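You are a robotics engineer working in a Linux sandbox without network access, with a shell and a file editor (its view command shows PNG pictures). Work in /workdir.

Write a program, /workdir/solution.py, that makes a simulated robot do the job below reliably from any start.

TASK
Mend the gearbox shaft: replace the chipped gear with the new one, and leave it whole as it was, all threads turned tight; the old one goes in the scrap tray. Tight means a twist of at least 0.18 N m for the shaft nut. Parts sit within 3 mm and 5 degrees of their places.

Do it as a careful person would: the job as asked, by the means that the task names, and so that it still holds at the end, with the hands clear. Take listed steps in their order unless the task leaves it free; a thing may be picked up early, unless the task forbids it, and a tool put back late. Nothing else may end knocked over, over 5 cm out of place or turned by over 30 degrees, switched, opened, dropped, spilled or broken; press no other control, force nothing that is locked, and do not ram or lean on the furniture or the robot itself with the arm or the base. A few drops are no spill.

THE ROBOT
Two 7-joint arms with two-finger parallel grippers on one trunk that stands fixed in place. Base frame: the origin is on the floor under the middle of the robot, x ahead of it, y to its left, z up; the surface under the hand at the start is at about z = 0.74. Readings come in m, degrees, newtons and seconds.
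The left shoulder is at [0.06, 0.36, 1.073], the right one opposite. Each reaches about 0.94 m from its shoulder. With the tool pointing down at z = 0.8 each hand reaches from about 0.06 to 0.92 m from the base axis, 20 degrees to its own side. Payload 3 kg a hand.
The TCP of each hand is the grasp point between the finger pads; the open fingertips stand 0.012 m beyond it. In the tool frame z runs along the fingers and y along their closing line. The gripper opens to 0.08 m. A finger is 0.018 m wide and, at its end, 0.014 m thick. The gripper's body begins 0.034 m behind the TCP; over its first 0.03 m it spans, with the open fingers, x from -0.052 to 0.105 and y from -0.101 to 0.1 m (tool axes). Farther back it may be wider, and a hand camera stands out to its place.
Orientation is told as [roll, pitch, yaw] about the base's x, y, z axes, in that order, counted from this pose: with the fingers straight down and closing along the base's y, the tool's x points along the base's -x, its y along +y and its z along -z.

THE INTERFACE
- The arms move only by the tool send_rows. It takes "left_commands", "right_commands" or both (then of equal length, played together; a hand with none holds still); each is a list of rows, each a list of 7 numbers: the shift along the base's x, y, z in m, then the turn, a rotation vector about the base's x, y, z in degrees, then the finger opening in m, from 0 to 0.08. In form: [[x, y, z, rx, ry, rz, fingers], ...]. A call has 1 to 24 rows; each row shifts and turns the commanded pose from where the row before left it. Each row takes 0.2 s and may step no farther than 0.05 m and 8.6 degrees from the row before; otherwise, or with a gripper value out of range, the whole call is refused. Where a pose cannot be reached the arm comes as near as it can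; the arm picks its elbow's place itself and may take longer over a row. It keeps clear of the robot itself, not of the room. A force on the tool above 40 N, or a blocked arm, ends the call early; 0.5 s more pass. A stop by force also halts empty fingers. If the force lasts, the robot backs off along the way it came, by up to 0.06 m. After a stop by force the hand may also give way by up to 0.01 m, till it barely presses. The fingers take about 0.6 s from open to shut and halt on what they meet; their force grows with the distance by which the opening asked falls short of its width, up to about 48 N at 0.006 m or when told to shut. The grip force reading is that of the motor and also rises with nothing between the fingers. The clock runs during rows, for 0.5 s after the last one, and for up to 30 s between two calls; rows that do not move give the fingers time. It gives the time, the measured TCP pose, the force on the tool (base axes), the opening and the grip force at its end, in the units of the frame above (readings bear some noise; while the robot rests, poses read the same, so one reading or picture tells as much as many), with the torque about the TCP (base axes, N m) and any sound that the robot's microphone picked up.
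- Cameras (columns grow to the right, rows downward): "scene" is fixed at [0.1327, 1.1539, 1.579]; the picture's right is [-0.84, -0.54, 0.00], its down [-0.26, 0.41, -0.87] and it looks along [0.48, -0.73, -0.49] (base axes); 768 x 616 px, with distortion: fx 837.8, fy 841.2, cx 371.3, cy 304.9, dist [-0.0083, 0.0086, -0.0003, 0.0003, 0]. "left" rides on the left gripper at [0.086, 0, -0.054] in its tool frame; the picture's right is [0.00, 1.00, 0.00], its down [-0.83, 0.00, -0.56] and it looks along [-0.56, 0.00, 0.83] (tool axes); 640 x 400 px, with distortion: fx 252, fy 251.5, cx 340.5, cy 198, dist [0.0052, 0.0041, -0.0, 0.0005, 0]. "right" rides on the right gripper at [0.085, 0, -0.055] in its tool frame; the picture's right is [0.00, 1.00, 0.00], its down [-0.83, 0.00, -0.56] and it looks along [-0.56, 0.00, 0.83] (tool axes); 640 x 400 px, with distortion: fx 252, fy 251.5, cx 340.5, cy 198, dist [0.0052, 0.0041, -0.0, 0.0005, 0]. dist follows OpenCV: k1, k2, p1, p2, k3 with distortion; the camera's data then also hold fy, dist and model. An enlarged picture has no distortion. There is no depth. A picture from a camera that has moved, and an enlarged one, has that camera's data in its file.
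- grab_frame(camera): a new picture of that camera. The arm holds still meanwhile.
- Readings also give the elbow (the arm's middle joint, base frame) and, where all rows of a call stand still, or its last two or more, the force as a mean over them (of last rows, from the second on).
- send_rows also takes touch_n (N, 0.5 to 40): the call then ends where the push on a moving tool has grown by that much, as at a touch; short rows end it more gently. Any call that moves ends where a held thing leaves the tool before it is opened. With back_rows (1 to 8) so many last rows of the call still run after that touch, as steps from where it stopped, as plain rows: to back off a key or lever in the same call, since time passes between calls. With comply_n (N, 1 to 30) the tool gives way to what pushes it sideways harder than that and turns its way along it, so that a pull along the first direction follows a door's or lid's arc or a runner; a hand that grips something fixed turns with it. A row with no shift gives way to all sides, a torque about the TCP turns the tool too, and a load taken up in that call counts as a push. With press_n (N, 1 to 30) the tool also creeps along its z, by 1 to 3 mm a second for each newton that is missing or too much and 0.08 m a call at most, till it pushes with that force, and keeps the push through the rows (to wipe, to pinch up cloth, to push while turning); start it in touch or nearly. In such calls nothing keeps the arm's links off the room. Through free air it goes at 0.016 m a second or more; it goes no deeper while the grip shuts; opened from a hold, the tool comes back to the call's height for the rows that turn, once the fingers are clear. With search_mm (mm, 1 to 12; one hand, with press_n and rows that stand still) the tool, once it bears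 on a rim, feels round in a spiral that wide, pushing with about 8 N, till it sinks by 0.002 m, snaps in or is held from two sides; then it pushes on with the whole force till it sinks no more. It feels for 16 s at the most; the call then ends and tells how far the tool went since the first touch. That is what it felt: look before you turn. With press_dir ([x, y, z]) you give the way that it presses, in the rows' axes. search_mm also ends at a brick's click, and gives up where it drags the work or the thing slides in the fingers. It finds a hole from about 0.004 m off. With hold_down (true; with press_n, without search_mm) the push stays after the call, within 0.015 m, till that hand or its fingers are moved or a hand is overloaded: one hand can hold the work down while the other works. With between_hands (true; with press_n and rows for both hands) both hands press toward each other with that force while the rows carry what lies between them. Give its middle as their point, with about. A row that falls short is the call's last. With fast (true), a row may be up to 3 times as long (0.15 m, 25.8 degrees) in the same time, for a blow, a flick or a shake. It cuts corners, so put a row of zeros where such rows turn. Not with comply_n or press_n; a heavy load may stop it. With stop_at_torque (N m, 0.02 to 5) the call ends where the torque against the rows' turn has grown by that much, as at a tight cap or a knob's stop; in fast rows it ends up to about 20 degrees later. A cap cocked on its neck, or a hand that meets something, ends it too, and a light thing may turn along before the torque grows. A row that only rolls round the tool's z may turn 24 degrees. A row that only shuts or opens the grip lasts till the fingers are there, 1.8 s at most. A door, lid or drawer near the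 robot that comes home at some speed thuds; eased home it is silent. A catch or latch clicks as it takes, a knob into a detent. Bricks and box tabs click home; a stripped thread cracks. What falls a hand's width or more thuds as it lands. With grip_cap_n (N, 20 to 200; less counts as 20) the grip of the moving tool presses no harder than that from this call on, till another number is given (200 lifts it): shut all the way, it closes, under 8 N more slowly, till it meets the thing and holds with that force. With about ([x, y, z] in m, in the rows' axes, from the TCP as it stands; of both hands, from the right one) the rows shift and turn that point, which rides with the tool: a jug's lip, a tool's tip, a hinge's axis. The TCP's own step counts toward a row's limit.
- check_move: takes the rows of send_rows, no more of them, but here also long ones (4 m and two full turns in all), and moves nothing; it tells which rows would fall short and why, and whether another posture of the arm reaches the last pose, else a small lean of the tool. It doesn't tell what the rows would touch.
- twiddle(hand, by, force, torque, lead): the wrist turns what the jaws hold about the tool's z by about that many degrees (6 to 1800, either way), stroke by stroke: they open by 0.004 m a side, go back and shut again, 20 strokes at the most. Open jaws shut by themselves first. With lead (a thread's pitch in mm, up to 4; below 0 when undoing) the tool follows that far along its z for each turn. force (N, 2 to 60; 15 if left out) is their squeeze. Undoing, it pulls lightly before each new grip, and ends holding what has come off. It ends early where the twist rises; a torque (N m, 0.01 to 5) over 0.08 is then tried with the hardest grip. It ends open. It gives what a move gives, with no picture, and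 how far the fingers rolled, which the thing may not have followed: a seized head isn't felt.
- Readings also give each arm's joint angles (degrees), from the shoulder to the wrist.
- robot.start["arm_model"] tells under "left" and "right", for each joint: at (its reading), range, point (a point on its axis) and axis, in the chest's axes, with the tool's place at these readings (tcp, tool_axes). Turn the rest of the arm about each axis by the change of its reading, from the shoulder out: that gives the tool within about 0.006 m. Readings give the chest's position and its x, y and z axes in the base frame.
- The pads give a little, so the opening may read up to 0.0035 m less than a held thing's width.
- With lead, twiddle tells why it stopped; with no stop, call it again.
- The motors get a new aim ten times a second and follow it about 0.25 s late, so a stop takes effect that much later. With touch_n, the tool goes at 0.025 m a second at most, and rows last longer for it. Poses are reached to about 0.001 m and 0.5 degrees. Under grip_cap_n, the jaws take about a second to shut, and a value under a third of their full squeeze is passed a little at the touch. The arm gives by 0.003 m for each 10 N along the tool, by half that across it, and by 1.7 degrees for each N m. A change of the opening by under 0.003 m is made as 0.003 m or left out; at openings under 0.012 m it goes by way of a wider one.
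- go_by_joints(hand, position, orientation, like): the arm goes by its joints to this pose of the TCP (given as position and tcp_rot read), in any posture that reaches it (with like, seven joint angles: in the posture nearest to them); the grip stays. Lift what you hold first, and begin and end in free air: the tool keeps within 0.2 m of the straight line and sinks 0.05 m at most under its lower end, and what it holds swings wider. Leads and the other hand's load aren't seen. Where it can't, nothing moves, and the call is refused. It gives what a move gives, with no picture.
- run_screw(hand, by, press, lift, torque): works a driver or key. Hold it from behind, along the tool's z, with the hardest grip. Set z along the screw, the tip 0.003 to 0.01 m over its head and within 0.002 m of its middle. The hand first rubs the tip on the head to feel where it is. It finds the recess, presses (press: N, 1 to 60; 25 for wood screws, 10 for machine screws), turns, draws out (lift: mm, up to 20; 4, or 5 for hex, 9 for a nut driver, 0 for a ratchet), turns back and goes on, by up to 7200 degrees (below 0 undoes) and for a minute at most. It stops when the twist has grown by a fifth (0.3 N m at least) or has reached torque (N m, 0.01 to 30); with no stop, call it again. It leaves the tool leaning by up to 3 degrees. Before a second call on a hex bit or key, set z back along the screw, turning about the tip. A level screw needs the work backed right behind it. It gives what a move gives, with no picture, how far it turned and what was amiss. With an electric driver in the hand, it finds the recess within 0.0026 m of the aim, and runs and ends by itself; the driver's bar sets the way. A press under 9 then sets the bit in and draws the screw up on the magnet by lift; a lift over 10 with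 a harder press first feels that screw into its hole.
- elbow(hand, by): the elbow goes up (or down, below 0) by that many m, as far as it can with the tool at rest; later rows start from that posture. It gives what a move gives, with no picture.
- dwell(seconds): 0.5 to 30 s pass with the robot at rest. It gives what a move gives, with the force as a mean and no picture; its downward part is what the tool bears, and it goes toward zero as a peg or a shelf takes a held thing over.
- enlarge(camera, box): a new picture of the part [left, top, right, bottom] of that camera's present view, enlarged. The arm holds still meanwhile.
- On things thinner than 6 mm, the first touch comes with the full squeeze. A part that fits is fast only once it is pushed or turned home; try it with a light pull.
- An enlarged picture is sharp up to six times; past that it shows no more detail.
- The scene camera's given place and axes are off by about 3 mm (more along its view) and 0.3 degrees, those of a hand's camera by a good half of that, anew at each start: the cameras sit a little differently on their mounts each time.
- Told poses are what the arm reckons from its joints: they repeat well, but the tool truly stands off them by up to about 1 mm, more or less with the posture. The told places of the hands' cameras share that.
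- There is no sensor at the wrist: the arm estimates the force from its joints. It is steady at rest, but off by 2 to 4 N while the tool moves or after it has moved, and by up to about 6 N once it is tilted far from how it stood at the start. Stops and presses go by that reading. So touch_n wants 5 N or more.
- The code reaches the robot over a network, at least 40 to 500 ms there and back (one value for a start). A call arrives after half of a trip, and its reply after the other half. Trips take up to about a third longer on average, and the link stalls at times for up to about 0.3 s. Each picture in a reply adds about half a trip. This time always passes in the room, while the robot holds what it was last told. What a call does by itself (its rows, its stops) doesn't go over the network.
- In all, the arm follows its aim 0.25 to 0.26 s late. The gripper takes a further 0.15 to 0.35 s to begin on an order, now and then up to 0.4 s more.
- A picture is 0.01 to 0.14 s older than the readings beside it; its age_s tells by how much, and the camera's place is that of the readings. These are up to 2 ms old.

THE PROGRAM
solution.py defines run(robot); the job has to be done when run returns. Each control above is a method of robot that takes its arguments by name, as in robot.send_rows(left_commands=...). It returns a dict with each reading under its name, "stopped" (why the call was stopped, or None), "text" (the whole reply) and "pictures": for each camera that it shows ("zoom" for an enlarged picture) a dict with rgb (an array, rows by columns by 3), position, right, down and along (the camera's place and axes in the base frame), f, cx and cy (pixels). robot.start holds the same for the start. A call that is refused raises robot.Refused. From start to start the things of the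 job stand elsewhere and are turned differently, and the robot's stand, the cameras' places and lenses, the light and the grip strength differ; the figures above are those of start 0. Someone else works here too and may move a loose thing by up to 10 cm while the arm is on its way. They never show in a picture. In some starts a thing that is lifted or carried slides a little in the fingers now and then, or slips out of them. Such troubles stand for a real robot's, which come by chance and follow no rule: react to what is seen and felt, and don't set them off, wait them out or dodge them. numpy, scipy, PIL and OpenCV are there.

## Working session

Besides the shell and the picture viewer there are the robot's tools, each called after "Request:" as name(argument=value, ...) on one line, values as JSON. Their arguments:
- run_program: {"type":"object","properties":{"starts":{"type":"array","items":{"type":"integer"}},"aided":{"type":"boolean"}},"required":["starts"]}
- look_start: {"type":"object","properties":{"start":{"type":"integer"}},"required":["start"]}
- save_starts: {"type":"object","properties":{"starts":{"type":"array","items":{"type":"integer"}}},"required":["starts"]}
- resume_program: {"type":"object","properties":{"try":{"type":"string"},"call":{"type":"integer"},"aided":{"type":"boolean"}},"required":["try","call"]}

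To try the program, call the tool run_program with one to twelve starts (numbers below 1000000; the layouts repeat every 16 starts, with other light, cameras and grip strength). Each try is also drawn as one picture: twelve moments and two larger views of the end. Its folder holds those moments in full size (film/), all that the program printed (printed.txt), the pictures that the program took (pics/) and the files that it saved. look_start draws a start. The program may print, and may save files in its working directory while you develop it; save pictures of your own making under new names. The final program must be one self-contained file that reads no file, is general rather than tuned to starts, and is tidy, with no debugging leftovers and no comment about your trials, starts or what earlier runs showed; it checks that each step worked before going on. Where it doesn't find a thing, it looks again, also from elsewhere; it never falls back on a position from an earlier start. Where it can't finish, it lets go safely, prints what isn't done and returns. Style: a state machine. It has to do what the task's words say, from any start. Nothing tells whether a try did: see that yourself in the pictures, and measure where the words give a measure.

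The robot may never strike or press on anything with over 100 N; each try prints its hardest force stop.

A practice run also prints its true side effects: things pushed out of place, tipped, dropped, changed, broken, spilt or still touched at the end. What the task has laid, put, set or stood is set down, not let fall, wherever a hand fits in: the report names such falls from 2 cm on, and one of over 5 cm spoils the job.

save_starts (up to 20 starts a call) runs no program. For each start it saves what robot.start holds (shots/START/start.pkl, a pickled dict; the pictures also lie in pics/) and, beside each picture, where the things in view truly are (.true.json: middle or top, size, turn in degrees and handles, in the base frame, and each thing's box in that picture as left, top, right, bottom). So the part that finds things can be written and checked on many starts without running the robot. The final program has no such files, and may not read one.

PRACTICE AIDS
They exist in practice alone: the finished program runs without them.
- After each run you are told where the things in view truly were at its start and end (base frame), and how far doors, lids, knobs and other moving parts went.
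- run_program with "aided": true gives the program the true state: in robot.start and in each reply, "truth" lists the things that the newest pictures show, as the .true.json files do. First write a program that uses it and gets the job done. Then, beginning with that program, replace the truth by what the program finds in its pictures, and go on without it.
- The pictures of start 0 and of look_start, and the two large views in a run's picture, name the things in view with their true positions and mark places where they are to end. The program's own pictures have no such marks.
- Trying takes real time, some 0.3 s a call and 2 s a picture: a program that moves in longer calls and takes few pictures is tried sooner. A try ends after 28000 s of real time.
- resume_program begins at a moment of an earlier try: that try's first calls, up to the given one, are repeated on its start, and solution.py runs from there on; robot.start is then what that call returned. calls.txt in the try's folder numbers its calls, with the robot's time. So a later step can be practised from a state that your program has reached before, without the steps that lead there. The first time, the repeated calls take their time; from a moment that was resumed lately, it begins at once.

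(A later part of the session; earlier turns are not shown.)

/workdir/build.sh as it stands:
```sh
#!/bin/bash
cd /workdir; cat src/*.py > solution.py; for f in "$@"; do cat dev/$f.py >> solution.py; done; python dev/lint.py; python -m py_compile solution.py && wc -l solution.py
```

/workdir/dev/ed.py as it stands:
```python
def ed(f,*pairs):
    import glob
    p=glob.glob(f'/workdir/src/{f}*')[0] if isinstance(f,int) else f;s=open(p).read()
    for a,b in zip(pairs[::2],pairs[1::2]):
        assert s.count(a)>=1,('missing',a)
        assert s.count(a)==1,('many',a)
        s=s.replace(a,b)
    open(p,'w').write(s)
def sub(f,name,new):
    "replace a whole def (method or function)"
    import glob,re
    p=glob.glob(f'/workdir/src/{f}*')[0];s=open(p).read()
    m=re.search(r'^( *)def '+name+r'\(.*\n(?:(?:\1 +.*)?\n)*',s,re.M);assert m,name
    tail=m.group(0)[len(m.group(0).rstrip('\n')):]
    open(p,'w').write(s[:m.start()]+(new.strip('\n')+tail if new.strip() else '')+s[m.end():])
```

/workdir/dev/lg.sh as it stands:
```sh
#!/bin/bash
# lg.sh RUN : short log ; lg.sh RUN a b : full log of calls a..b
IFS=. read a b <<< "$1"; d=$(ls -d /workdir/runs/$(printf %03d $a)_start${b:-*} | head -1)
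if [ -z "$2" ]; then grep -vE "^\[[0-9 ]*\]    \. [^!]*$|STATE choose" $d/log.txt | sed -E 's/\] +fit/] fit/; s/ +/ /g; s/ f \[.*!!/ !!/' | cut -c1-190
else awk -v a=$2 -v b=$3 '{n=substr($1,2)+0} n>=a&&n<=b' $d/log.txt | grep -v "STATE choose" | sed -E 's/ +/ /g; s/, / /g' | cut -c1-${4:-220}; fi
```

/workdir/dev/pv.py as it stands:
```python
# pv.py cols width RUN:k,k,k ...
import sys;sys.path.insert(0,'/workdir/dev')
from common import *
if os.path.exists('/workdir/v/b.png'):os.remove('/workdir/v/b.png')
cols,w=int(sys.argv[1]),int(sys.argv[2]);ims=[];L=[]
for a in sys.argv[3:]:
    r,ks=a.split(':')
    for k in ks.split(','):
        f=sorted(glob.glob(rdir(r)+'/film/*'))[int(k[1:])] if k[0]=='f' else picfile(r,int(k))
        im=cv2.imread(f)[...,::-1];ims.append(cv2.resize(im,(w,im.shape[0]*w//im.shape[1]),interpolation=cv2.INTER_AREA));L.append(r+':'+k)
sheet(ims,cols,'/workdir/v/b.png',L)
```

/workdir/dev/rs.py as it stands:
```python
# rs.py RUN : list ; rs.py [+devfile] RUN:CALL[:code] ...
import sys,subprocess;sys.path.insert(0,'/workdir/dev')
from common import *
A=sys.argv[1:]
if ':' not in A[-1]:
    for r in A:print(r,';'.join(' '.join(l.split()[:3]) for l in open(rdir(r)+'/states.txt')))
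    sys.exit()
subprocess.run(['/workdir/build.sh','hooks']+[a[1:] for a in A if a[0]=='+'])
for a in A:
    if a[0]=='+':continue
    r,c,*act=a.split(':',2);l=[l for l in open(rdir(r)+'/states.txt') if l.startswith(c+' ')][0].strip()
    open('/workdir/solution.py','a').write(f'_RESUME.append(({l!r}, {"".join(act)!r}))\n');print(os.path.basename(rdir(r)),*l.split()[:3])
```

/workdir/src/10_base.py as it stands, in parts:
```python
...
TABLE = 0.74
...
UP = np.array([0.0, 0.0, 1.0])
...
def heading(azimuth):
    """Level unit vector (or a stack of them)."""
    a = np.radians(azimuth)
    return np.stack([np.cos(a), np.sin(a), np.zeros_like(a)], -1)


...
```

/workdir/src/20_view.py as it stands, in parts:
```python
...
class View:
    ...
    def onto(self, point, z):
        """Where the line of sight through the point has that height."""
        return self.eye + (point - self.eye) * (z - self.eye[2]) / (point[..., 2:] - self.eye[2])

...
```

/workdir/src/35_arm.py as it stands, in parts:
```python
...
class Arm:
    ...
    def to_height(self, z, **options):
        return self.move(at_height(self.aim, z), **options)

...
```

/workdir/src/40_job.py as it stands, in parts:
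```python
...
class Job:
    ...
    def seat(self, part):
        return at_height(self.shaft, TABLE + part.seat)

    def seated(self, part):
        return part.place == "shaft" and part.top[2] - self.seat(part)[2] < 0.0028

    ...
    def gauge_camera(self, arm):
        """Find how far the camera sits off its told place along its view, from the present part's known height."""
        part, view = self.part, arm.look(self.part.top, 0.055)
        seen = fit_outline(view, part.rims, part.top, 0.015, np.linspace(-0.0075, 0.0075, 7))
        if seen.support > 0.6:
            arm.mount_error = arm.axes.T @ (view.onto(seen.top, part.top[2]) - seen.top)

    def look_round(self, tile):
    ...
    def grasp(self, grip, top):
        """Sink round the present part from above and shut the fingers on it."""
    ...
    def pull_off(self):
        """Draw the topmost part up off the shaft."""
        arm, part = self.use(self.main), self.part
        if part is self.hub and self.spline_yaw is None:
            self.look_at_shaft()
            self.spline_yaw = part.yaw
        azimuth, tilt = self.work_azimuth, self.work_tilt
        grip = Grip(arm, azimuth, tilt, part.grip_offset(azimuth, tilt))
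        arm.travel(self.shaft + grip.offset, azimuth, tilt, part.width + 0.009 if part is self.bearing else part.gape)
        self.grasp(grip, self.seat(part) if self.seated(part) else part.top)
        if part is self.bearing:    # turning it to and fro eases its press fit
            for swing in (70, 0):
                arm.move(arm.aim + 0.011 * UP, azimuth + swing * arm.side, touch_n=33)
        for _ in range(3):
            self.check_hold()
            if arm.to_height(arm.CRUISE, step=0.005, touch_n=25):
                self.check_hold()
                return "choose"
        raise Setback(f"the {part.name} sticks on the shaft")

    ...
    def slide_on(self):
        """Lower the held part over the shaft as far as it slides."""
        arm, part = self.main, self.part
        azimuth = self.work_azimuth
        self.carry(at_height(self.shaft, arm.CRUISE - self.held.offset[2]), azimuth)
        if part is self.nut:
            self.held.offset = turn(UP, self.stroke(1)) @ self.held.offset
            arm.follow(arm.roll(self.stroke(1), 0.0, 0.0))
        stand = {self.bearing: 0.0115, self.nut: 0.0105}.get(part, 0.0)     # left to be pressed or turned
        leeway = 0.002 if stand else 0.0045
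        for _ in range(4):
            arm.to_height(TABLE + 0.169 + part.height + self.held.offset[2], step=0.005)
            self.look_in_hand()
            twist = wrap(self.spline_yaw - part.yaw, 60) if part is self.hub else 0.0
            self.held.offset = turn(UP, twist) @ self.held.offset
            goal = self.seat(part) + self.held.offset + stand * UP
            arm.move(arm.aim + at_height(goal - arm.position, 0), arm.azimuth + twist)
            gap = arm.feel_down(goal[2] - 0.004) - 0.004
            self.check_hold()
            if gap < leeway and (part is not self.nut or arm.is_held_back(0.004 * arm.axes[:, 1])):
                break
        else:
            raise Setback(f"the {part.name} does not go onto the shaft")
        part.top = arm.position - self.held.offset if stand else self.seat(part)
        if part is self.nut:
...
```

```bash
cd /workdir && python - <<'E'
import sys; sys.path.insert(0,'dev')
from ed import *
ed(40,'''            arm.mount_error = arm.axes.T @ (view.onto(seen.top, part.top[2]) - seen.top)
''','''            arm.mount_error = arm.mount_error + arm.axes.T @ (view.onto(seen.top, part.top[2]) - seen.top)
''',
'''        self.grasp(grip, self.seat(part) if self.seated(part) else part.top)
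''','''        if part is self.bearing:    # both rims of its seal show now, so blur no longer changes its size
            self.gauge_camera(arm)
        self.grasp(grip, self.seat(part) if self.seated(part) else part.top)
''')
E
python dev/rs.py '43.53003:89'
```

```text
1541 solution.py
043_start53003 89 pull_off ball_bearing
```

Request:
resume_program(try="043_start53003", call=89)

```text
start 53003: the program ran to its end; ended at 977 s after 338 calls; force stops 0; side effects: none; picture: runs/046_start53003/film.png
truly, at the start (base frame, m): large gear middle [0.77, 0.17, 0.778], turned -90.0 degrees; synchro hub middle [0.77, 0.17, 0.795], turned -90.0 degrees; brass synchro ring middle [0.77, 0.17, 0.805], turned -90.0 degrees; new gear middle [0.8, 0.017, 0.751], turned 116.0 degrees; black spacer middle [0.77, 0.17, 0.831], turned -90.0 degrees; small gear middle [0.77, 0.17, 0.849], turned -90.0 degrees; brass synchro ring middle [0.77, 0.17, 0.856], turned -90.0 degrees; synchro hub middle [0.77, 0.17, 0.866], turned -90.0 degrees; ball bearing middle [0.77, 0.17, 0.88], turned -90.0 degrees; shaft nut middle [0.77, 0.17, 0.895], turned -90.0 degrees; chipped gear middle [0.77, 0.17, 0.813], turned -90.0 degrees; scrap tray top [0.82, -0.13, 0.744], turned -90.0 degrees
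truly, at the end (base frame, m): large gear middle [0.77, 0.17, 0.778], turned -90.0 degrees; synchro hub middle [0.77, 0.17, 0.795], turned -90.0 degrees; brass synchro ring middle [0.77, 0.17, 0.805], turned -90.0 degrees; new gear middle [0.77, 0.17, 0.813], turned 155.0 degrees; black spacer middle [0.77, 0.17, 0.831], turned -83.0 degrees; small gear middle [0.77, 0.17, 0.849], turned -85.0 degrees; brass synchro ring middle [0.77, 0.171, 0.856], turned -86.0 degrees; synchro hub middle [0.77, 0.17, 0.866], turned -90.0 degrees; ball bearing middle [0.77, 0.17, 0.88], turned -65.0 degrees; shaft nut middle [0.77, 0.17, 0.895], turned -131.0 degrees; chipped gear middle [0.82, -0.132, 0.755], turned -139.0 degrees; scrap tray top [0.82, -0.13, 0.744], turned -90.0 degrees; leaflet middle [0.903, 0.503, 0.873], turned -100.0 degrees; top left locker door middle [0.804, -0.651, 1.357], turned to 0.0 degrees (shut 0.0, open 105.0)
truly, parts that move: top left locker door turns from 0 (shut) to 105 (open) degrees: 0 at the start, 0 to 0 on the way, 0 at the end
park: the ball bearing is not in the fingers
slide_on: the new gear does not go onto the shaft
press: the bearing is not home
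slide_on: the shaft nut does not go onto the shaft
screw: the nut is tight but not down
Done
calls 427 sim 977 real 755
```

```bash
cd /workdir && dev/lg.sh 46.53003 | cut -c1-130 | grep -v "!!" | awk '/fit #/{k=$4; if(k==p) next; p=k} {print}' | head -130; ls runs/046_start53003/pics | head -3
```

```text
[89 0] STATE pull_off ball bearing
[91 211] fit #1 ball bearing [0.77 0.1699 0.8861] moved [-0.4 0.3 -0.9] yaw 0.0 lean 0.0 sup 0.84/0.80 
[98 230] STATE park ball bearing
[99 234] SETBACK the ball bearing is not in the fingers
[99 234] STATE recover ball bearing
[102 242] STATE search ball bearing
[104 244] fit #2 ball bearing [0.7176 0.3968 0.754 ] moved [ 25.2 -34.5 -11. ] yaw 0.0 lean 0.0 sup 0.85/0.77 
[105 244] fit #3 ball bearing [0.7174 0.3965 0.7539] moved [-0.3 -0.4 -1.1] yaw 0.0 lean 0.0 sup 1.00/1.00 
[105 244] STATE pull_off synchro hub
[107 250] fit #4 synchro hub [0.7708 0.1698 0.8779] moved [0.3 0.1 2.9] yaw 0.0 lean 0.0 sup 0.60/0.20 
[113 263] STATE park synchro hub
[115 269] fit #5 synchro hub [0.605 0.4446 0.7929] moved [ 0.1 -0.7 -0. ] yaw 0.0 lean 0.0 sup 0.79/0.71 
[119 279] STATE pull_off small gear
[125 295] STATE park small gear
[127 300] fit #6 small gear [0.6202 0.3396 0.7989] moved [-0.7 -0.3 2.4] yaw 0.0 lean 0.0 sup 0.88/0.77 
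[131 309] STATE pull_off spacer
[136 325] STATE park spacer
[138 328] fit #7 spacer [0.6358 0.2348 0.7913] moved [ 0.2 -0.6 2.2] yaw 0.0 lean 0.0 sup 0.76/0.71 
[142 338] STATE pull_off chipped gear
[147 355] STATE scrap chipped gear
[149 359] fit #8 chipped gear [0.6359 0.0999 0.8009] moved [1.4 0.1 3.6] yaw 1.6 lean 0.0 sup 0.90/0.80 
[153 369] STATE fetch chipped gear
[157 380] fit #9 chipped gear [0.633 0.1032 0.7636] moved [-2. 3.2 1.3] yaw 1.6 lean 0.0 sup 0.69/0.62 
[158 380] fit #10 chipped gear [0.6319 0.1033 0.7624] moved [-3.1 3.3 0.1] yaw 1.6 lean 0.0 sup 0.72/0.64 
[160 385] fit #11 chipped gear [0.6322 0.1034 0.7625] moved [0.4 0.1 0.2] yaw 1.6 lean 0.0 sup 0.72/0.57 
[163 392] STATE scrap chipped gear
[165 396] fit #12 chipped gear [ 0.8208 -0.1279 0.8014] moved [1.6 1.1 0. ] yaw 8.0 lean 0.0 sup 0.86/0.75 
[170 408] STATE search chipped gear
[174 412] fit #14 chipped gear [ 0.8178 -0.1304 0.7605] moved [ -1.2 -1.4 -11.8] yaw 3.2 lean 0.0 sup 0.37/0.27 
[175 412] fit #15 chipped gear [ 0.8179 -0.1306 0.763 ] moved [ 0.1 -0.2 0.7] yaw 3.2 lean 0.0 sup 0.69/0.38 
[175 412] STATE fetch new gear
[179 426] fit #16 new gear [0.7994 0.015 0.7661] moved [-0.2 -2.3 3.8] yaw 6.4 lean 0.0 sup 0.99/0.98 
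[181 428] fit #17 new gear [0.7992 0.0155 0.7651] moved [0.5 0.3 2.8] yaw 6.4 lean 0.0 sup 0.99/0.98 
[185 437] STATE slide_on new gear
[188 442] fit #18 new gear [0.7708 0.1694 0.9322] moved [ 0.1 -0.3 1.1] yaw 9.6 lean 0.0 sup 0.98/0.96 
[194 460] fit #19 new gear [0.7702 0.1698 0.9311] moved [-0.1 -0.2 0.2] yaw 9.6 lean 0.0 sup 0.98/0.96 
[200 479] fit #20 new gear [0.7707 0.1693 0.9311] moved [ 0.2 -0.1 -0. ] yaw 11.2 lean 0.0 sup 0.97/0.95 
[206 498] fit #21 new gear [0.7706 0.1698 0.9312] moved [ 0.1 0.6 -0.4] yaw 11.2 lean 0.0 sup 0.98/0.96 
[210 512] SETBACK the new gear does not go onto the shaft
[210 512] STATE recover new gear
[214 523] fit #22 new gear [0.7244 0.0266 0.7963] moved [ 0.2 -0.5 0.1] yaw 1.6 lean 0.0 sup 0.97/0.95 
[218 533] STATE fetch new gear
[221 537] fit #23 new gear [0.7249 0.0269 0.7663] moved [-0.1 1.9 4. ] yaw 3.2 lean 0.0 sup 0.97/0.95 
[223 539] fit #24 new gear [0.7247 0.027 0.7662] moved [0.4 0. 3.9] yaw 3.2 lean 0.0 sup 0.97/0.95 
[227 548] STATE slide_on new gear
[230 552] fit #25 new gear [0.7703 0.1696 0.9313] moved [-0.6 -0.9 -0.1] yaw 6.4 lean 0.0 sup 0.96/0.93 
[236 570] STATE fetch spacer
[239 574] fit #26 spacer [0.6357 0.2347 0.7578] moved [ 0.7 -0.3 3.8] yaw 0.0 lean 0.0 sup 0.85/0.70 
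[243 583] STATE slide_on spacer
[246 588] fit #27 spacer [0.7701 0.1694 0.9236] moved [-0.2 -0.4 1. ] yaw 0.0 lean 0.0 sup 0.88/0.75 
[252 604] STATE fetch small gear
[255 609] fit #28 small gear [0.6194 0.3403 0.7667] moved [-0.6 0.3 4.5] yaw 0.0 lean 0.0 sup 0.87/0.73 
[257 612] fit #29 small gear [0.6194 0.3402 0.7668] moved [0.8 0.2 4.6] yaw 0.0 lean 0.0 sup 0.85/0.70 
[261 621] STATE slide_on small gear
[264 626] fit #30 small gear [0.7712 0.1692 0.9323] moved [1.5 0. 1.4] yaw 0.0 lean 0.0 sup 0.73/0.46 
[269 640] STATE fetch synchro hub
[272 646] fit #31 synchro hub [0.6065 0.442 0.7633] moved [ 1.5 -3. 5.3] yaw 0.0 lean 0.0 sup 0.76/0.61 
[274 648] fit #32 synchro hub [0.6067 0.4421 0.763 ] moved [0.9 0.6 5. ] yaw 0.0 lean 0.0 sup 0.73/0.57 
[278 657] STATE slide_on synchro hub
[281 663] fit #33 synchro hub [0.7702 0.1689 0.9269] moved [ 0.3 -0.4 -0.6] yaw 0.0 lean 0.0 sup 0.83/0.66 
[286 675] STATE fetch ball bearing
[289 680] fit #34 ball bearing [0.7177 0.3976 0.7564] moved [0.2 1. 1.4] yaw 0.0 lean 0.0 sup 0.99/0.98 
[295 693] fit #35 ball bearing [0.6354 0.2343 0.7919] moved [0.5 0.1 2.7] yaw 0.0 lean 0.1 sup 1.00/1.00 
[299 702] STATE fetch ball bearing
[302 707] fit #36 ball bearing [0.6359 0.2354 0.7563] moved [0.9 0.4 1.3] yaw -0.0 lean 0.0 sup 0.96/0.95 
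[305 714] STATE slide_on ball bearing
[308 719] fit #37 ball bearing [0.7719 0.17 0.9264] moved [1.7 0.2 1.4] yaw 0.0 lean 0.2 sup 1.00/1.00 
[312 728] STATE press ball bearing
[317 740] fit #38 ball bearing [0.7711 0.1686 0.8908] moved [ 0.7 -1. 0.8] yaw 0.0 lean 0.0 sup 1.00/1.00 
[317 740] SETBACK the bearing is not home
[317 740] STATE recover ball bearing
[319 743] STATE search ball bearing
[323 752] STATE fetch shaft nut
[326 759] fit #39 shaft nut [0.7245 0.5212 0.7566] moved [-0. 1.7 3.6] yaw 37.7 lean 0.0 sup 0.67/0.50 
[328 761] fit #40 shaft nut [0.7245 0.5211 0.7566] moved [-1.8 2.5 3.6] yaw 38.2 lean 0.0 sup 0.61/0.48 
[332 770] STATE slide_on shaft nut
[336 780] fit #41 shaft nut [0.7709 0.1692 0.9199] moved [-0.1 0.2 -2.2] yaw 349.8 lean 2.7 sup 0.79/0.48 
[341 787] fit #42 shaft nut [0.7705 0.1701 0.9218] moved [0.2 0.2 0.3] yaw 350.0 lean 2.7 sup 0.75/0.43 
[346 794] fit #43 shaft nut [0.7704 0.1697 0.9219] moved [ 0.1 -0.4 0.2] yaw 349.7 lean 2.9 sup 0.76/0.48 
[351 801] fit #44 shaft nut [0.7705 0.1699 0.9218] moved [ 0.2 0.4 -0.3] yaw 349.9 lean 2.9 sup 0.77/0.54 
[354 806] SETBACK the shaft nut does not go onto the shaft
[354 806] STATE recover shaft nut
[360 816] STATE search shaft nut
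[366 832] STATE screw shaft nut
[368 834] fit #45 shaft nut [0.7707 0.1689 0.9147] moved [ 0.2 -0.7 2.5] yaw 50.2 lean 0.0 sup 0.86/0.80 
[420 963] fit #46 shaft nut [0.7706 0.1691 0.9053] moved [ 0.1 -0.5 -0.4] yaw 49.6 lean 0.0 sup 0.90/0.80 
[420 963] SETBACK the nut is tight but not down
[420 963] STATE recover shaft nut
[422 967] STATE search shaft nut
[426 974] STATE finish shaft nut
116_zoom.json
116_zoom.png
118_zoom.json
```

```bash
cd /workdir && python dev/pv.py 2 500 46.53003:1,38,17,46
```

```text
(no output)
```

View /workdir/v/b.png

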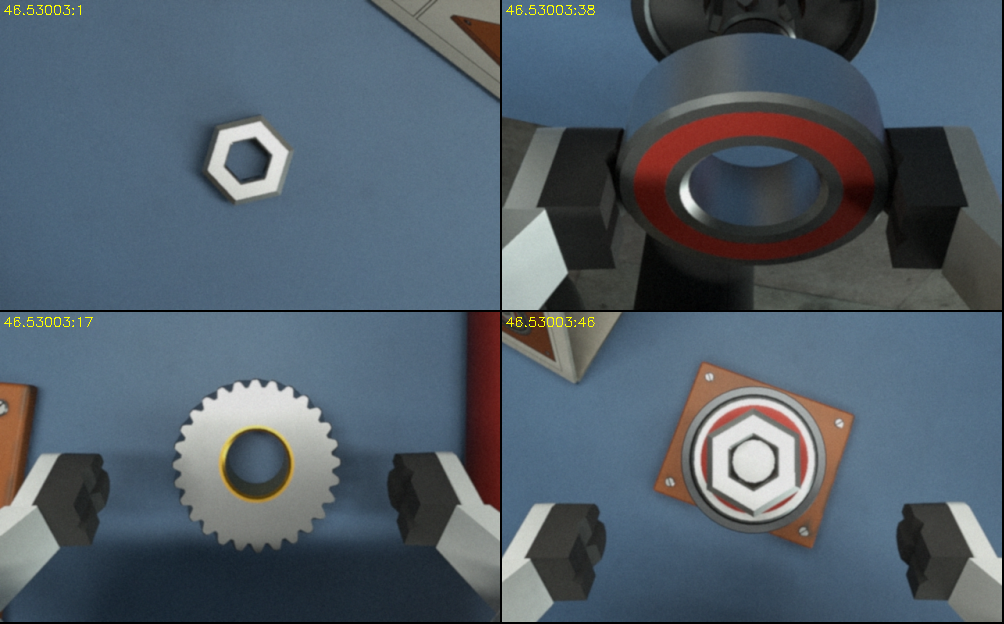

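```bash
cd /workdir && ls runs/046_start53003/pics/*.png | xargs -n1 basename | sort -n | tr '\n' ' '; head -c 900 runs/046_start53003/pics/116_zoom.json; echo; sed -n 15,26p runs/046_start53003/calls.txt | cut -c1-150
```

```text
116_zoom.png 118_zoom.png 134_zoom.png 135_zoom.png 137_zoom.png 146_zoom.png 160_zoom.png 173_zoom.png 185_zoom.png 194_zoom.png 195_zoom.png 197_zoom.png 203_zoom.png 211_right.png 213_zoom.png 214_zoom.png 218_zoom.png 220_zoom.png 228_zoom.png 235_zoom.png 241_zoom.png 248_zoom.png 257_zoom.png 264_zoom.png 267_zoom.png 274_zoom.png 284_zoom.png 291_zoom.png 301_zoom.png 303_zoom.png 310_zoom.png 319_zoom.png 321_zoom.png 328_zoom.png 337_zoom.png 343_zoom.png 351_zoom.png 357_zoom.png 366_zoom.png 376_zoom.png 378_zoom.png 386_zoom.png 392_zoom.png 397_zoom.png 402_zoom.png 420_zoom.png 474_zoom.png {"position": [0.7464, 0.5567, 1.151], "right": [0.4305, -0.9026, 0.0003], "down": [-0.9, -0.4292, 0.0761], "along": [-0.0685, -0.033, -0.9971], "f": 1424.4, "cx": 243.6, "cy": 187.0, "age_s": 0.044}
15 32.4 s grab_frame
16 35.8 s send_rows
17 41.2 s send_rows
18 41.7 s enlarge
19 45.6 s send_rows
20 46.1 s enlarge
21 50.1 s send_rows
22 50.6 s enlarge
23 53.3 s send_rows
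24 53.9 s enlarge
25 57.0 s send_rows
26 59.9 s send_rows
```

```bash
cd /workdir && python dev/pv.py 2 500 46.53003:2,39,35,36
```

```text
(no output)
```

View /workdir/v/b.png

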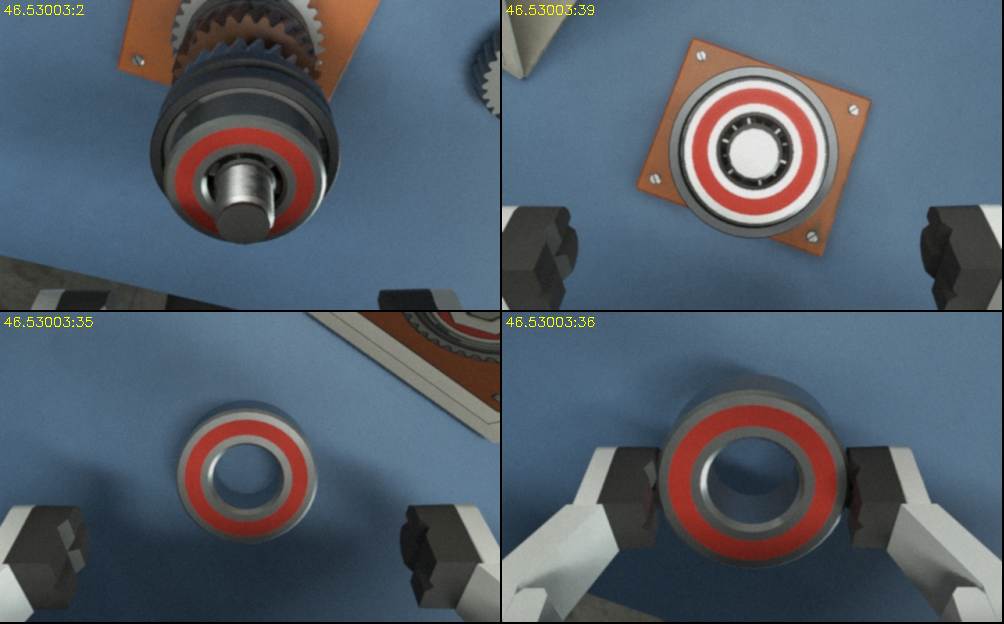

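```bash
cd /workdir && dev/lg.sh 43.53003 | cut -c1-130 | grep -v "!!" | awk '/fit #/{k=$4; if(k==p) next; p=k} {print}' | sed -n '44,200p' | grep -v "STATE recover" | sed -E 's/yaw.*sup/sup/' | cut -c1-100
```

```text
[161 386] STATE scrap chipped gear
[163 391] fit #27 chipped gear [ 0.8208 -0.1272 0.8018] moved [1.2 1.6 1. ] sup 0.77/0.54 
[168 402] STATE search chipped gear
[172 407] fit #29 chipped gear [ 0.8186 -0.1305 0.7559] moved [ -0.4 -1.5 -16.4] sup 0.30/0.27 
[173 407] fit #30 chipped gear [ 0.8186 -0.1305 0.7637] moved [0. 0.2 1.4] sup 0.69/0.38 
[173 407] STATE fetch new gear
[177 420] fit #31 new gear [0.7996 0.0147 0.7643] moved [-0. -2.6 2. ] sup 0.99/0.98 
[181 428] STATE slide_on new gear
[184 433] fit #32 new gear [0.7702 0.1683 0.9336] moved [-0. -0.4 2.7] sup 0.96/0.93 
[190 452] fit #33 new gear [0.7712 0.1701 0.9298] moved [ 0.4 0.2 -0.5] sup 0.96/0.91 
[196 471] fit #34 new gear [0.77 0.1699 0.9315] moved [-0.1 0. 0.1] sup 0.96/0.93 
[202 489] fit #35 new gear [0.7704 0.1691 0.9321] moved [-0.2 -0.2 0.3] sup 0.97/0.95 
[207 504] SETBACK the new gear does not go onto the shaft
[211 515] fit #36 new gear [0.7261 0.0263 0.7956] moved [ 0.5 -0.1 0. ] sup 0.94/0.88 
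[215 524] STATE fetch new gear
[218 528] fit #37 new gear [0.7264 0.0271 0.7651] moved [1.4 2.1 2.8] sup 0.97/0.95 
[222 536] STATE slide_on new gear
[225 540] fit #38 new gear [0.7703 0.1697 0.9346] moved [ 0.2 -0.2 2.8] sup 0.97/0.95 
[230 551] fit #39 new gear [0.7707 0.1694 0.9318] moved [-0.6 -0.7 0.9] sup 0.66/0.59 
[237 571] fit #40 new gear [0.771 0.1704 0.9298] moved [ 1. 0.9 -1.1] sup 0.95/0.89 
[243 589] fit #41 new gear [0.7715 0.17 0.9296] moved [ 0.8 0.3 -0.7] sup 0.96/0.91 
[247 602] SETBACK the new gear does not go onto the shaft
[251 613] fit #42 new gear [0.7241 0.0253 0.7965] moved [0.1 0.3 0.6] sup 0.95/0.89 
[255 622] STATE fetch new gear
[258 626] fit #43 new gear [0.7248 0.0254 0.7648] moved [-0.2 0.4 2.5] sup 0.97/0.95 
[261 633] STATE slide_on new gear
[264 638] fit #44 new gear [0.7709 0.1702 0.9337] moved [0.7 0.1 2.5] sup 0.99/0.98 
[271 658] fit #45 new gear [0.771 0.1696 0.9291] moved [ 0.9 -0.1 -0.5] sup 0.96/0.91 
[277 676] fit #46 new gear [0.7704 0.1696 0.9316] moved [-0.2 0. -0.1] sup 0.96/0.91 
[283 695] fit #47 new gear [0.7709 0.1696 0.9316] moved [ 0.1 0.1 -0.1] sup 0.96/0.91 
[287 709] SETBACK the new gear does not go onto the shaft
[291 719] fit #48 new gear [0.7242 0.0264 0.7963] moved [-0. 0.3 -0.4] sup 0.94/0.88 
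[295 729] STATE fetch new gear
[298 733] fit #49 new gear [0.7247 0.0267 0.7648] moved [-0.3 1.7 2.5] sup 0.97/0.95 
[302 741] STATE slide_on new gear
[305 746] fit #50 new gear [0.7703 0.1695 0.9341] moved [ 0.4 -0.1 2.4] sup 0.97/0.95 
[311 764] fit #51 new gear [0.7704 0.1693 0.9268] moved [ 0.4 -0.2 -4.5] sup 0.94/0.88 
[317 782] fit #52 new gear [0.7705 0.1697 0.9289] moved [-0.4 0. -1. ] sup 0.96/0.91 
[323 801] fit #53 new gear [0.7707 0.1698 0.9312] moved [0.4 0. 0.1] sup 0.96/0.93 
[327 814] SETBACK the new gear does not go onto the shaft
[331 825] fit #54 new gear [0.7245 0.0254 0.7964] moved [-0. 0.2 0.1] sup 0.95/0.89 
[335 834] STATE fetch new gear
[338 838] fit #55 new gear [0.7248 0.0256 0.7647] moved [-0.2 0.6 2.4] sup 0.97/0.95 
[341 845] STATE slide_on new gear
[344 850] fit #56 new gear [0.7702 0.1699 0.9344] moved [0.2 0.2 2.7] sup 0.97/0.95 
[350 868] fit #57 new gear [0.7712 0.1696 0.9317] moved [ 0.8 -0.5 -0.1] sup 0.96/0.93 
[356 887] fit #58 new gear [0.7705 0.1694 0.9309] moved [ 0.3 -0. 0. ] sup 0.96/0.91 
[362 906] fit #59 new gear [0.771 0.1695 0.9314] moved [-0.1 -0.1 -1.1] sup 0.95/0.89 
[366 920] SETBACK the new gear does not go onto the shaft
[370 930] fit #60 new gear [0.725 0.0264 0.7944] moved [ 0.8 0.8 -2. ] sup 0.95/0.89 
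[374 940] STATE fetch new gear
[377 944] fit #61 new gear [0.7247 0.0268 0.7643] moved [-0.3 1.8 2. ] sup 0.97/0.95 
[380 951] STATE slide_on new gear
[383 955] fit #62 new gear [0.7705 0.1695 0.9339] moved [-0.4 -0.2 2.4] sup 0.97/0.95 
[389 974] fit #63 new gear [0.771 0.17 0.9308] moved [ 0.6 -0. -0.4] sup 0.96/0.91 
[395 994] fit #64 new gear [0.7705 0.1692 0.9308] moved [ 0. -0.4 -0.2] sup 0.95/0.89 
[401 1013] fit #65 new gear [0.7705 0.1697 0.9312] moved [0.1 0.2 0.5] sup 0.96/0.91 
[405 1026] SETBACK the new gear does not go onto the shaft
[409 1037] fit #66 new gear [0.7245 0.0249 0.7977] moved [-0.1 0.8 -0.4] sup 0.93/0.86 
[413 1047] STATE fetch new gear
[416 1050] fit #67 new gear [0.725 0.025 0.764] moved [-0. -0. 1.7] sup 0.97/0.95 
[419 1058] STATE slide_on new gear
[422 1062] fit #68 new gear [0.7704 0.1689 0.9338] moved [ 0.5 -0.4 2.3] sup 0.99/0.98 
[428 1081] fit #69 new gear [0.7709 0.1706 0.9307] moved [ 0.8 0.4 -0.5] sup 0.96/0.93 
[434 1100] fit #70 new gear [0.7706 0.1694 0.9298] moved [-0.2 0.3 -2.1] sup 0.96/0.93 
[439 1116] STATE fetch spacer
[442 1120] fit #71 spacer [0.6352 0.2381 0.7544] moved [0.2 3.1 0.4] sup 0.86/0.71 
[446 1129] STATE slide_on spacer
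[449 1134] fit #72 spacer [0.7711 0.1695 0.9244] moved [-0.2 -0.3 1.5] sup 0.91/0.84 
[454 1148] STATE fetch small gear
[457 1154] fit #73 small gear [0.6939 0.326 0.7643] moved [-1.1 1. 2.1] sup 0.93/0.86 
[460 1162] STATE slide_on small gear
[463 1167] fit #74 small gear [0.7699 0.1689 0.9329] moved [-0.5 -0.4 1.6] sup 0.83/0.66 
[468 1180] STATE fetch synchro hub
[471 1185] fit #75 synchro hub [0.6054 0.3844 0.7596] moved [ 0.4 -0.6 1.6] sup 0.76/0.55 
[474 1192] STATE slide_on synchro hub
[477 1198] fit #76 synchro hub [0.7712 0.1698 0.9287] moved [0.8 0.5 2.3] sup 0.87/0.73 
[481 1209] STATE fetch ball bearing
[484 1215] fit #77 ball bearing [0.7322 0.4411 0.7558] moved [0.6 0.9 0.8] sup 1.00/1.00 
[490 1228] fit #78 ball bearing [0.6355 0.2343 0.7905] moved [-0.1 0.1 0.5] sup 1.00/1.00 
[494 1238] STATE fetch ball bearing
[497 1243] fit #79 ball bearing [0.635 0.2343 0.7544] moved [-0. -0.7 -0.6] sup 0.99/0.98 
[501 1252] STATE slide_on ball bearing
[504 1256] fit #80 ball bearing [0.7698 0.1693 0.9241] moved [-0.3 -0.5 0.3] sup 0.99/0.98 
[508 1265] STATE press ball bearing
[513 1276] fit #81 ball bearing [0.7713 0.1697 0.8882] moved [ 0.9 0.1 -1.8] sup 1.00/1.00 
[513 1276] STATE fetch shaft nut
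[516 1283] fit #82 shaft nut [0.7244 0.5208 0.7542] moved [-0.1 1.3 1.2] sup 0.63/0.52 
[519 1290] STATE slide_on shaft nut
[523 1300] fit #83 shaft nut [0.7702 0.1681 0.9211] moved [-0.2 -1.7 -1.5] sup 0.69/0.50 
[527 1307] STATE screw shaft nut
[579 1429] fit #84 shaft nut [0.7705 0.1698 0.9026] moved [ 0.1 0.2 -1.9] sup 0.91/0.79 
[579 1429] STATE finish shaft nut
```

```bash
cd /workdir && python - <<'E'
import sys; sys.path.insert(0,'dev')
from ed import *
ed(40,'''            arm.mount_error = arm.mount_error + arm.axes.T @ (view.onto(seen.top, part.top[2]) - seen.top)
''','''            arm.mount_error = arm.axes.T @ (view.onto(seen.top, part.top[2]) - seen.top)
''',
'''        if part is self.bearing:    # both rims of its seal show now, so blur no longer changes its size
            self.gauge_camera(arm)
''','')
E
python dev/gaps.py | grep -A1 -E "nut|bearing"; dev/lg.sh 45.53003 325 351 150;  dev/lg.sh 45.53003 274 285 130; dev/lg.sh 43.53003 508 513 130; grep -h "'state': 'press'" runs/04[356]_start53003/fits.txt | cut -c1-200
```

```text
ball bearing 61 pct [-1.2 -0.8 -0.4 -0.1  0.   0.5]
   big: []
shaft nut 80 pct [-1.5 -1.2 -0.7 -0.3  1.8  8.3]
   big: [(1.6, 0.9171, -0.1, '045.53003'), (2.6, 0.9177, -0.3, '046.53003'), (4.3, 0.9165, 1.0, '036.105'), (7.5, 0.9229, 0.3, '045.53003'), (7.8, 0.9194, -0.7, '045.53003'), (7.9, 0.9196, 0.1, '045.53003'), (8.0, 0.9198, -0.7, '045.53003'), (8.1, 0.9235, -2.2, '046.53003'), (8.1, 0.9237, -0.1, '045.53003'), (8.2, 0.9218, 0.1, '045.53003'), (8.2, 0.9219, -0.4, '045.53003'), (8.2, 0.9231, 0.2, '046.53003'), (8.3, 0.9238, -2.3, '045.53003'), (8.4, 0.9235, 0.3, '046.53003'), (8.6, 0.9219, -0.1, '045.53003'), (8.7, 0.9196, 0.8, '045.53003'), (8.7, 0.9198, 2.1, '045.53003'), (8.8, 0.9195, 1.0, '045.53003'), (8.8, 0.9197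, 0.1, '045.53003'), (8.8, 0.9199, 2.1, '045.53003'), (9.0, 0.9221, 0.1, '045.53003')]
[325 726] fit #22 shaft nut [0.6346 0.235 0.7535] moved [-0.4 -0. 0.5] yaw 53.1 lean 0.0 sup 0.59/0.34 
[325 726] fit #22 shaft nut [0.6346 0.235 0.7535] moved [-0.4 -0. 0.5] yaw 53.1 lean 0.0 sup 0.59/0.34 
[325 726] fit #22 shaft nut [0.6345 0.235 0.7533] moved [-2.6 -0.9 -2.2] yaw 52.8 lean 0.0 sup 0.62/0.38 
[325 726] fit #22 shaft nut [0.6346 0.235 0.7536] moved [1.7 0.8 3.1] yaw 53.0 lean 0.0 sup 0.60/0.36 
[326 729] . l 1 d [-0.8 -0.2 0. ] 0.0 p [0.6336 0.2348 0.7955] f [-0.8 1.2 1.0] tz -0.02 o 0.05 0.0 q [ 30 34 -17 118 18 31 -158]
[327 732] . l 9 d [ 0. -0. -40.] 0.0 p [0.634 0.235 0.7562] f [-1.4 -1.0 0.8] tz -0.01 o 0.05 0.0 q [ 29 39 -15 116 21 27 -160]
[328 733] . l 1 d [ 0.2 -0.2 -1.5] 0.0 p [0.6338 0.2349 0.7545] f [-0.4 -0.4 0.9] tz 0.04 o 0.05 0.1 q [ 29 39 -15 116 21 27 -160]
[329 736] . l 1 d [ 0. -0. 0.] 0.0 p [0.6338 0.235 0.7545] f [-0.4 -0.3 1.0] tz 0.03 o 0.0292 49.2 q [ 29 39 -15 116 21 27 -160]
[329 736] STATE slide_on shaft nut
[330 739] . l 10 d [136.3 -65.2 185.3] -2.0 p [0.7701 0.1699 0.9391] f [-1.7 1.2 0.4] tz 0.0 o 0.0292 49.3 q [ 29 42 -19 78 14 62 -152]
[331 742] . l 12 d [0. 0. 0.] 240.0 p [0.7707 0.1696 0.9395] f [-0.7 0.5 0.4] tz -0.03 o 0.0292 48.6 q [ 50 56 -56 74 46 72 73]
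[332 744] . l 4 d [ 0. 0. -16.3] 0.0 p [0.7701 0.1699 0.9224] f [0.5 0.9 0.9] tz 0.02 o 0.0292 49.3 q [ 50 57 -55 75 47 71 74]
[333 744] fit #23 shaft nut [0.7699 0.1685 0.9228] moved [-0.2 -1.4 2.1] yaw 350.4 lean 0.8 sup 0.80/0.59 
[334 746] . l 1 d [0.5 1.2 0. ] 0.0 p [0.7711 0.1704 0.9227] f [0.3 0.5 0.9] tz 0.04 o 0.0292 49.1 q [ 50 57 -55 75 47 71 74]
[335 748] . l 6 d [ 0. 0. -16.6] 0.0 p [0.7711 0.171 0.9198] f [0.1 0.6 1.1] tz 0.0 o 0.0292 48.6 q [ 50 57 -54 75 47 71 74] !! stopped in row 4 (left
[336 750] . l 5 d [ -0. 0. -12.7] 0.0 p [0.7711 0.1709 0.9198] f [-0.6 0.2 0.7] tz -0.01 o 0.0292 49.1 q [ 50 57 -54 75 47 70 74] !! stopped in row 4 
[337 751] . l 1 d [0. 0. 1.8] 0.0 p [0.7709 0.1708 0.9216] f [-0.9 0.8 -0.7] tz -0.19 o 0.0292 48.3 q [ 50 57 -54 75 46 71 74]
[338 751] fit #24 shaft nut [0.7706 0.1698 0.9213] moved [-0.1 0.5 -0.7] yaw 350.3 lean 0.8 sup 0.77/0.50 
[339 753] . l 1 d [-0.2 -0.2 0. ] 0.0 p [0.771 0.1709 0.9213] f [-0.7 0.9 -0.6] tz -0.2 o 0.0292 49.1 q [ 50 57 -54 75 46 71 74]
[340 755] . l 5 d [ 0. 0. -13.8] 0.0 p [0.7709 0.1707 0.9198] f [-0.4 1.0 0.4] tz -0.07 o 0.0292 48.9 q [ 50 57 -54 75 46 70 74] !! stopped in row 4 (
[341 757] . l 5 d [ 0. -0. -12.] 0.0 p [0.7709 0.1708 0.9198] f [-0.5 0.7 0.7] tz -0.11 o 0.0292 49.2 q [ 50 57 -54 75 46 70 74] !! stopped in row 3 (
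[342 758] . l 1 d [0. 0. 2.5] 0.0 p [0.7706 0.1709 0.9218] f [-1.0 0.3 -0.4] tz -0.18 o 0.0292 49.0 q [ 50 57 -54 75 46 70 74]
[343 758] fit #25 shaft nut [0.7703 0.1697 0.9216] moved [ 0. -0.3 0.1] yaw 350.2 lean 0.9 sup 0.80/0.57 
[344 760] . l 1 d [ 0.1 -0.1 0. ] 0.0 p [0.7706 0.1709 0.9218] f [-0.9 0.4 -0.5] tz -0.18 o 0.0292 48.9 q [ 50 57 -54 75 46 70 74]
[345 762] . l 5 d [ 0. 0. -14.6] 0.0 p [0.7706 0.1707 0.9196] f [0.0 0.7 1.1] tz -0.11 o 0.0292 48.7 q [ 50 57 -54 75 46 70 74] !! stopped in row 4 (l
[346 764] . l 4 d [ 0. 0. -11.9] 0.0 p [0.7706 0.1707 0.9196] f [-0.2 0.8 0.7] tz -0.12 o 0.0292 48.9 q [ 50 57 -53 75 46 70 74] !! stopped in row 3 (
[347 765] . l 1 d [0. 0. 2.6] 0.0 p [0.7708 0.1706 0.9216] f [-0.7 0.7 -0.2] tz -0.12 o 0.0292 49.3 q [ 50 57 -53 75 46 70 74]
[348 765] fit #26 shaft nut [0.7705 0.1696 0.9224] moved [-0. 0.2 1. ] yaw 350.3 lean 1.1 sup 0.80/0.54 
[349 767] . l 1 d [-0.1 0. 0. ] 0.0 p [0.7707 0.1707 0.9222] f [-0.9 0.7 -0.2] tz -0.11 o 0.0292 48.8 q [ 50 57 -53 75 46 70 74]
[350 769] . l 6 d [ 0. 0. -15.5] 0.0 p [0.7707 0.1707 0.9196] f [-0.4 0.7 1.1] tz -0.03 o 0.0292 49.4 q [ 50 57 -53 75 46 70 74] !! stopped in row 4 (
[351 770] . l 5 d [ 0. -0. -12.9] 0.0 p [0.7707 0.1707 0.9195] f [-0.8 0.9 1.2] tz 0.02 o 0.0292 48.9 q [ 49 57 -53 75 45 70 74] !! stopped in row 4 (
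[351 770] SETBACK the shaft nut does not go onto the shaft
[351 770] STATE recover shaft nut
[274 625] . l 3 d [ 0. 0. 41.8] 0.0 p [0.7697 0.1701 0.9407] f [0.1 -0.3 0.5] tz -0.19 o 0.0673 0.1 q [ 30 43 -21 77 16 63 -153]
[274 625] STATE press ball bearing
[275 626] . l 1 d [0. 0. 0.] 0.0 p [0.7697 0.1699 0.9408] f [0.0 -0.3 1.1] tz -0.21 o 0.0218 0.0 q [ 30 43 -21 77 16 63 -153]
[276 632] . l 20 d [ 0. 0. -60.] 0.0 p [0.7708 0.1698 0.8995] f [-7.3 1.6 30.4] tz 0.13 o 0.0218 0.8 q [ 29 46 -19 78 16 58 -153]
[277 633] . l 4 d [ 0. 0. 60.] 0.0 p [0.7696 0.1704 0.9406] f [0.1 0.9 -1.0] tz -0.21 o 0.0218 0.0 q [ 30 43 -21 77 16 63 -153]
[278 636] . l 7 d [-20.7 -7.5 0. ] 0.0 p [0.7487 0.1633 0.941 ] f [-1.9 0.3 1.1] tz -0.19 o 0.0801 0.0 q [ 62 41 -49 112 -5 8 -126
[279 636] fit #15 ball bearing [0.7712 0.1684 0.8904] moved [ 0.7 -1.2 0.4] yaw 0.0 lean 0.0 sup 1.00/1.00 
[279 636] SETBACK the bearing is not home
[279 636] STATE recover ball bearing
[280 638] . l 2 d [0. 0. 1.] 0.0 p [0.7487 0.1628 0.9414] f [-1.3 0.7 1.1] tz -0.24 o 0.0801 0.0 q [ 62 41 -49 112 -5 8 -126]
[281 639] . l 1 d [ 0. 0. -1.] 0.0 p [0.7485 0.1629 0.9405] f [-1.2 0.5 1.0] tz -0.21 o 0.0801 0.0 q [ 62 41 -49 112 -5 8 -126]
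[281 639] STATE search ball bearing
[282 641] . l 1 d [16.9 6.2 0. ] 0.0 p [0.766 0.1694 0.9412] f [-2.8 -0.1 0.8] tz -0.3 o 0.0275 0.0 q [ 59 42 -47 108 -5 9 -127]
[283 645] . l 18 d [ 0. -0. -53.] 0.0 p [0.7655 0.1688 0.9044] f [-1.7 0.9 1.8] tz -0.12 o 0.0275 0.0 q [ 57 46 -45 108 -5 6 -125]
[284 647] . l 6 d [ 0. 0. -17.4] 0.0 p [0.7655 0.1688 0.9044] f [-1.3 0.5 2.0] tz -0.08 o 0.0275 0.3 q [ 57 46 -45 108 -5 6 -125] 
[285 648] . l 3 d [ 0. 0. 35.6] 0.0 p [0.7657 0.169 0.9396] f [-1.2 0.4 0.2] tz -0.17 o 0.0275 0.0 q [ 58 42 -46 108 -7 9 -126]
[285 648] STATE fetch shaft nut
[508 1265] . l 3 d [ 0. 0. 39.9] 0.0 p [0.7712 0.1702 0.94 ] f [0.2 0.4 0.5] tz -0.17 o 0.0673 0.0 q [ 9 41 8 77 -6 61 -143]
[508 1265] STATE press ball bearing
[509 1266] . l 1 d [-0.6 -0.2 0. ] 0.0 p [0.7703 0.1697 0.9397] f [0.6 0.0 0.4] tz -0.12 o 0.0219 0.1 q [ 9 41 8 78 -6 61 -142]
[510 1271] . l 20 d [ 0. 0. -60.] 0.0 p [0.7716 0.1691 0.898 ] f [-6.6 2.5 30.0] tz -0.02 o 0.0221 1.1 q [ 9 45 8 78 -6 57 -142]
[511 1273] . l 4 d [ 0. 0. 60.] 0.0 p [0.7709 0.17 0.9402] f [0.0 1.1 -0.4] tz -0.14 o 0.0219 0.0 q [ 9 41 8 78 -6 61 -142]
[512 1276] . l 7 d [-20.7 -7.5 0. ] 0.0 p [0.7491 0.1626 0.9395] f [-1.2 1.3 0.9] tz -0.13 o 0.0801 0.0 q [ 39 31 -25 107 -52 16 -
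[513 1276] fit #81 ball bearing [0.7713 0.1697 0.8882] moved [ 0.9 0.1 -1.8] yaw 0.0 lean -0.0 sup 1.00/1.00 
[513 1276] STATE fetch shaft nut
{'k': 81, 'name': 'ball bearing', 'eye': [0.7750770827009299, 0.1696253957388324, 1.0443690935931391], 'top': [0.7704498401349308, 0.16961208583109974, 0.89], 'a': [0.005, [0.0, -0.005, 0.005]], 'trut
{'k': 15, 'name': 'ball bearing', 'eye': [0.7741938997851197, 0.1703456525014585, 1.0450796188851605], 'top': [0.7704498401349308, 0.16961208583109974, 0.89], 'a': [0.005, [0.0, -0.005, 0.005]], 'trut
{'k': 38, 'name': 'ball bearing', 'eye': [0.7747673923714982, 0.16969118915082976, 1.0452039194011016], 'top': [0.7704498401349308, 0.16961208583109974, 0.89], 'a': [0.005, [0.0, -0.005, 0.005]], 'tru
```

```bash
cd /workdir && python - <<'E'
import sys; sys.path.insert(0,'dev')
from ed import *
ed(40,'leeway = 0.002 if stand else 0.0045','leeway = 0.003 if stand else 0.0045',
'''        for _ in range(4):
            arm.to_height(TABLE + 0.169''','''        for aside in 0.0, *(0.0012 * heading(azimuth + np.array([0, 120, 240, 60, 180, 300]))):
            arm.to_height(TABLE + 0.169''',
'''            goal = self.seat(part) + self.held.offset + stand * UP
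''','''            goal = self.seat(part) + self.held.offset + stand * UP + aside
''',
'''"""Lower the held part over the shaft as far as it slides."""''','''"""Lower the held part over the shaft as far as it slides; where it catches, try round that place."""''')
E
python dev/rs.py 45.53003; python dev/rs.py '45.53003:291'
```

```text
45.53003 181 slide_on new_gear;191 fetch spacer;198 slide_on spacer;207 fetch small_gear;222 slide_on small_gear;231 fetch synchro_hub;240 slide_on synchro_hub;248 fetch ball_bearing;260 fetch ball_bearing;267 slide_on ball_bearing;274 press ball_bearing;279 recover ball_bearing;281 search ball_bearing;285 fetch shaft_nut;291 slide_on shaft_nut;313 recover shaft_nut;322 fetch shaft_nut;329 slide_on shaft_nut;351 recover shaft_nut;360 fetch shaft_nut;367 slide_on shaft_nut;389 recover shaft_nut;398 fetch shaft_nut;404 slide_on shaft_nut;427 screw shaft_nut;473 recover shaft_nut;475 search shaft_nut;479 finish shaft_nut
1539 solution.py
045_start53003 291 slide_on shaft_nut
```

Request:
resume_program(try="045_start53003", call=291)

```text
start 53003: the program ran to its end; ended at 1161 s after 252 calls; force stops 1, the hardest at 68 N; side effects: none; picture: runs/047_start53003/film.png
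truly, at the start (base frame, m): large gear middle [0.77, 0.17, 0.778], turned -90.0 degrees; synchro hub middle [0.77, 0.17, 0.795], turned -90.0 degrees; brass synchro ring middle [0.77, 0.17, 0.805], turned -90.0 degrees; new gear middle [0.8, 0.017, 0.751], turned 116.0 degrees; black spacer middle [0.77, 0.17, 0.831], turned -90.0 degrees; small gear middle [0.77, 0.17, 0.849], turned -90.0 degrees; brass synchro ring middle [0.77, 0.17, 0.856], turned -90.0 degrees; synchro hub middle [0.77, 0.17, 0.866], turned -90.0 degrees; ball bearing middle [0.77, 0.17, 0.88], turned -90.0 degrees; shaft nut middle [0.77, 0.17, 0.895], turned -90.0 degrees; chipped gear middle [0.77, 0.17, 0.813], turned -90.0 degrees; scrap tray top [0.82, -0.13, 0.744], turned -90.0 degrees
truly, at the end (base frame, m): large gear middle [0.77, 0.17, 0.778], turned -90.0 degrees; synchro hub middle [0.77, 0.17, 0.795], turned -90.0 degrees; brass synchro ring middle [0.77, 0.17, 0.805], turned -90.0 degrees; new gear middle [0.8, 0.017, 0.751], turned 116.0 degrees; black spacer middle [0.77, 0.17, 0.831], turned -90.0 degrees; small gear middle [0.77, 0.17, 0.849], turned -90.0 degrees; brass synchro ring middle [0.77, 0.17, 0.856], turned -90.0 degrees; synchro hub middle [0.77, 0.17, 0.866], turned -90.0 degrees; ball bearing middle [0.637, 0.561, 0.747], turned -90.0 degrees; shaft nut middle [0.77, 0.17, 0.895], turned -130.0 degrees; chipped gear middle [0.77, 0.17, 0.813], turned -90.0 degrees; scrap tray top [0.814, -0.138, 0.744], turned -91.0 degrees; leaflet middle [0.902, 0.502, 0.873], turned -100.0 degrees; top left locker door middle [0.804, -0.651, 1.357], turned to 0.0 degrees (shut 0.0, open 105.0)
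truly, parts that move: top left locker door turns from 0 (shut) to 105 (open) degrees: 0 at the start, 0 to 0 on the way, 0 at the end
slide_on: the shaft nut is not in the fingers
slide_on: the shaft nut does not go onto the shaft
slide_on: the shaft nut does not go onto the shaft
slide_on: the shaft nut does not go onto the shaft
Done
calls 543 sim 1161 real 430
```

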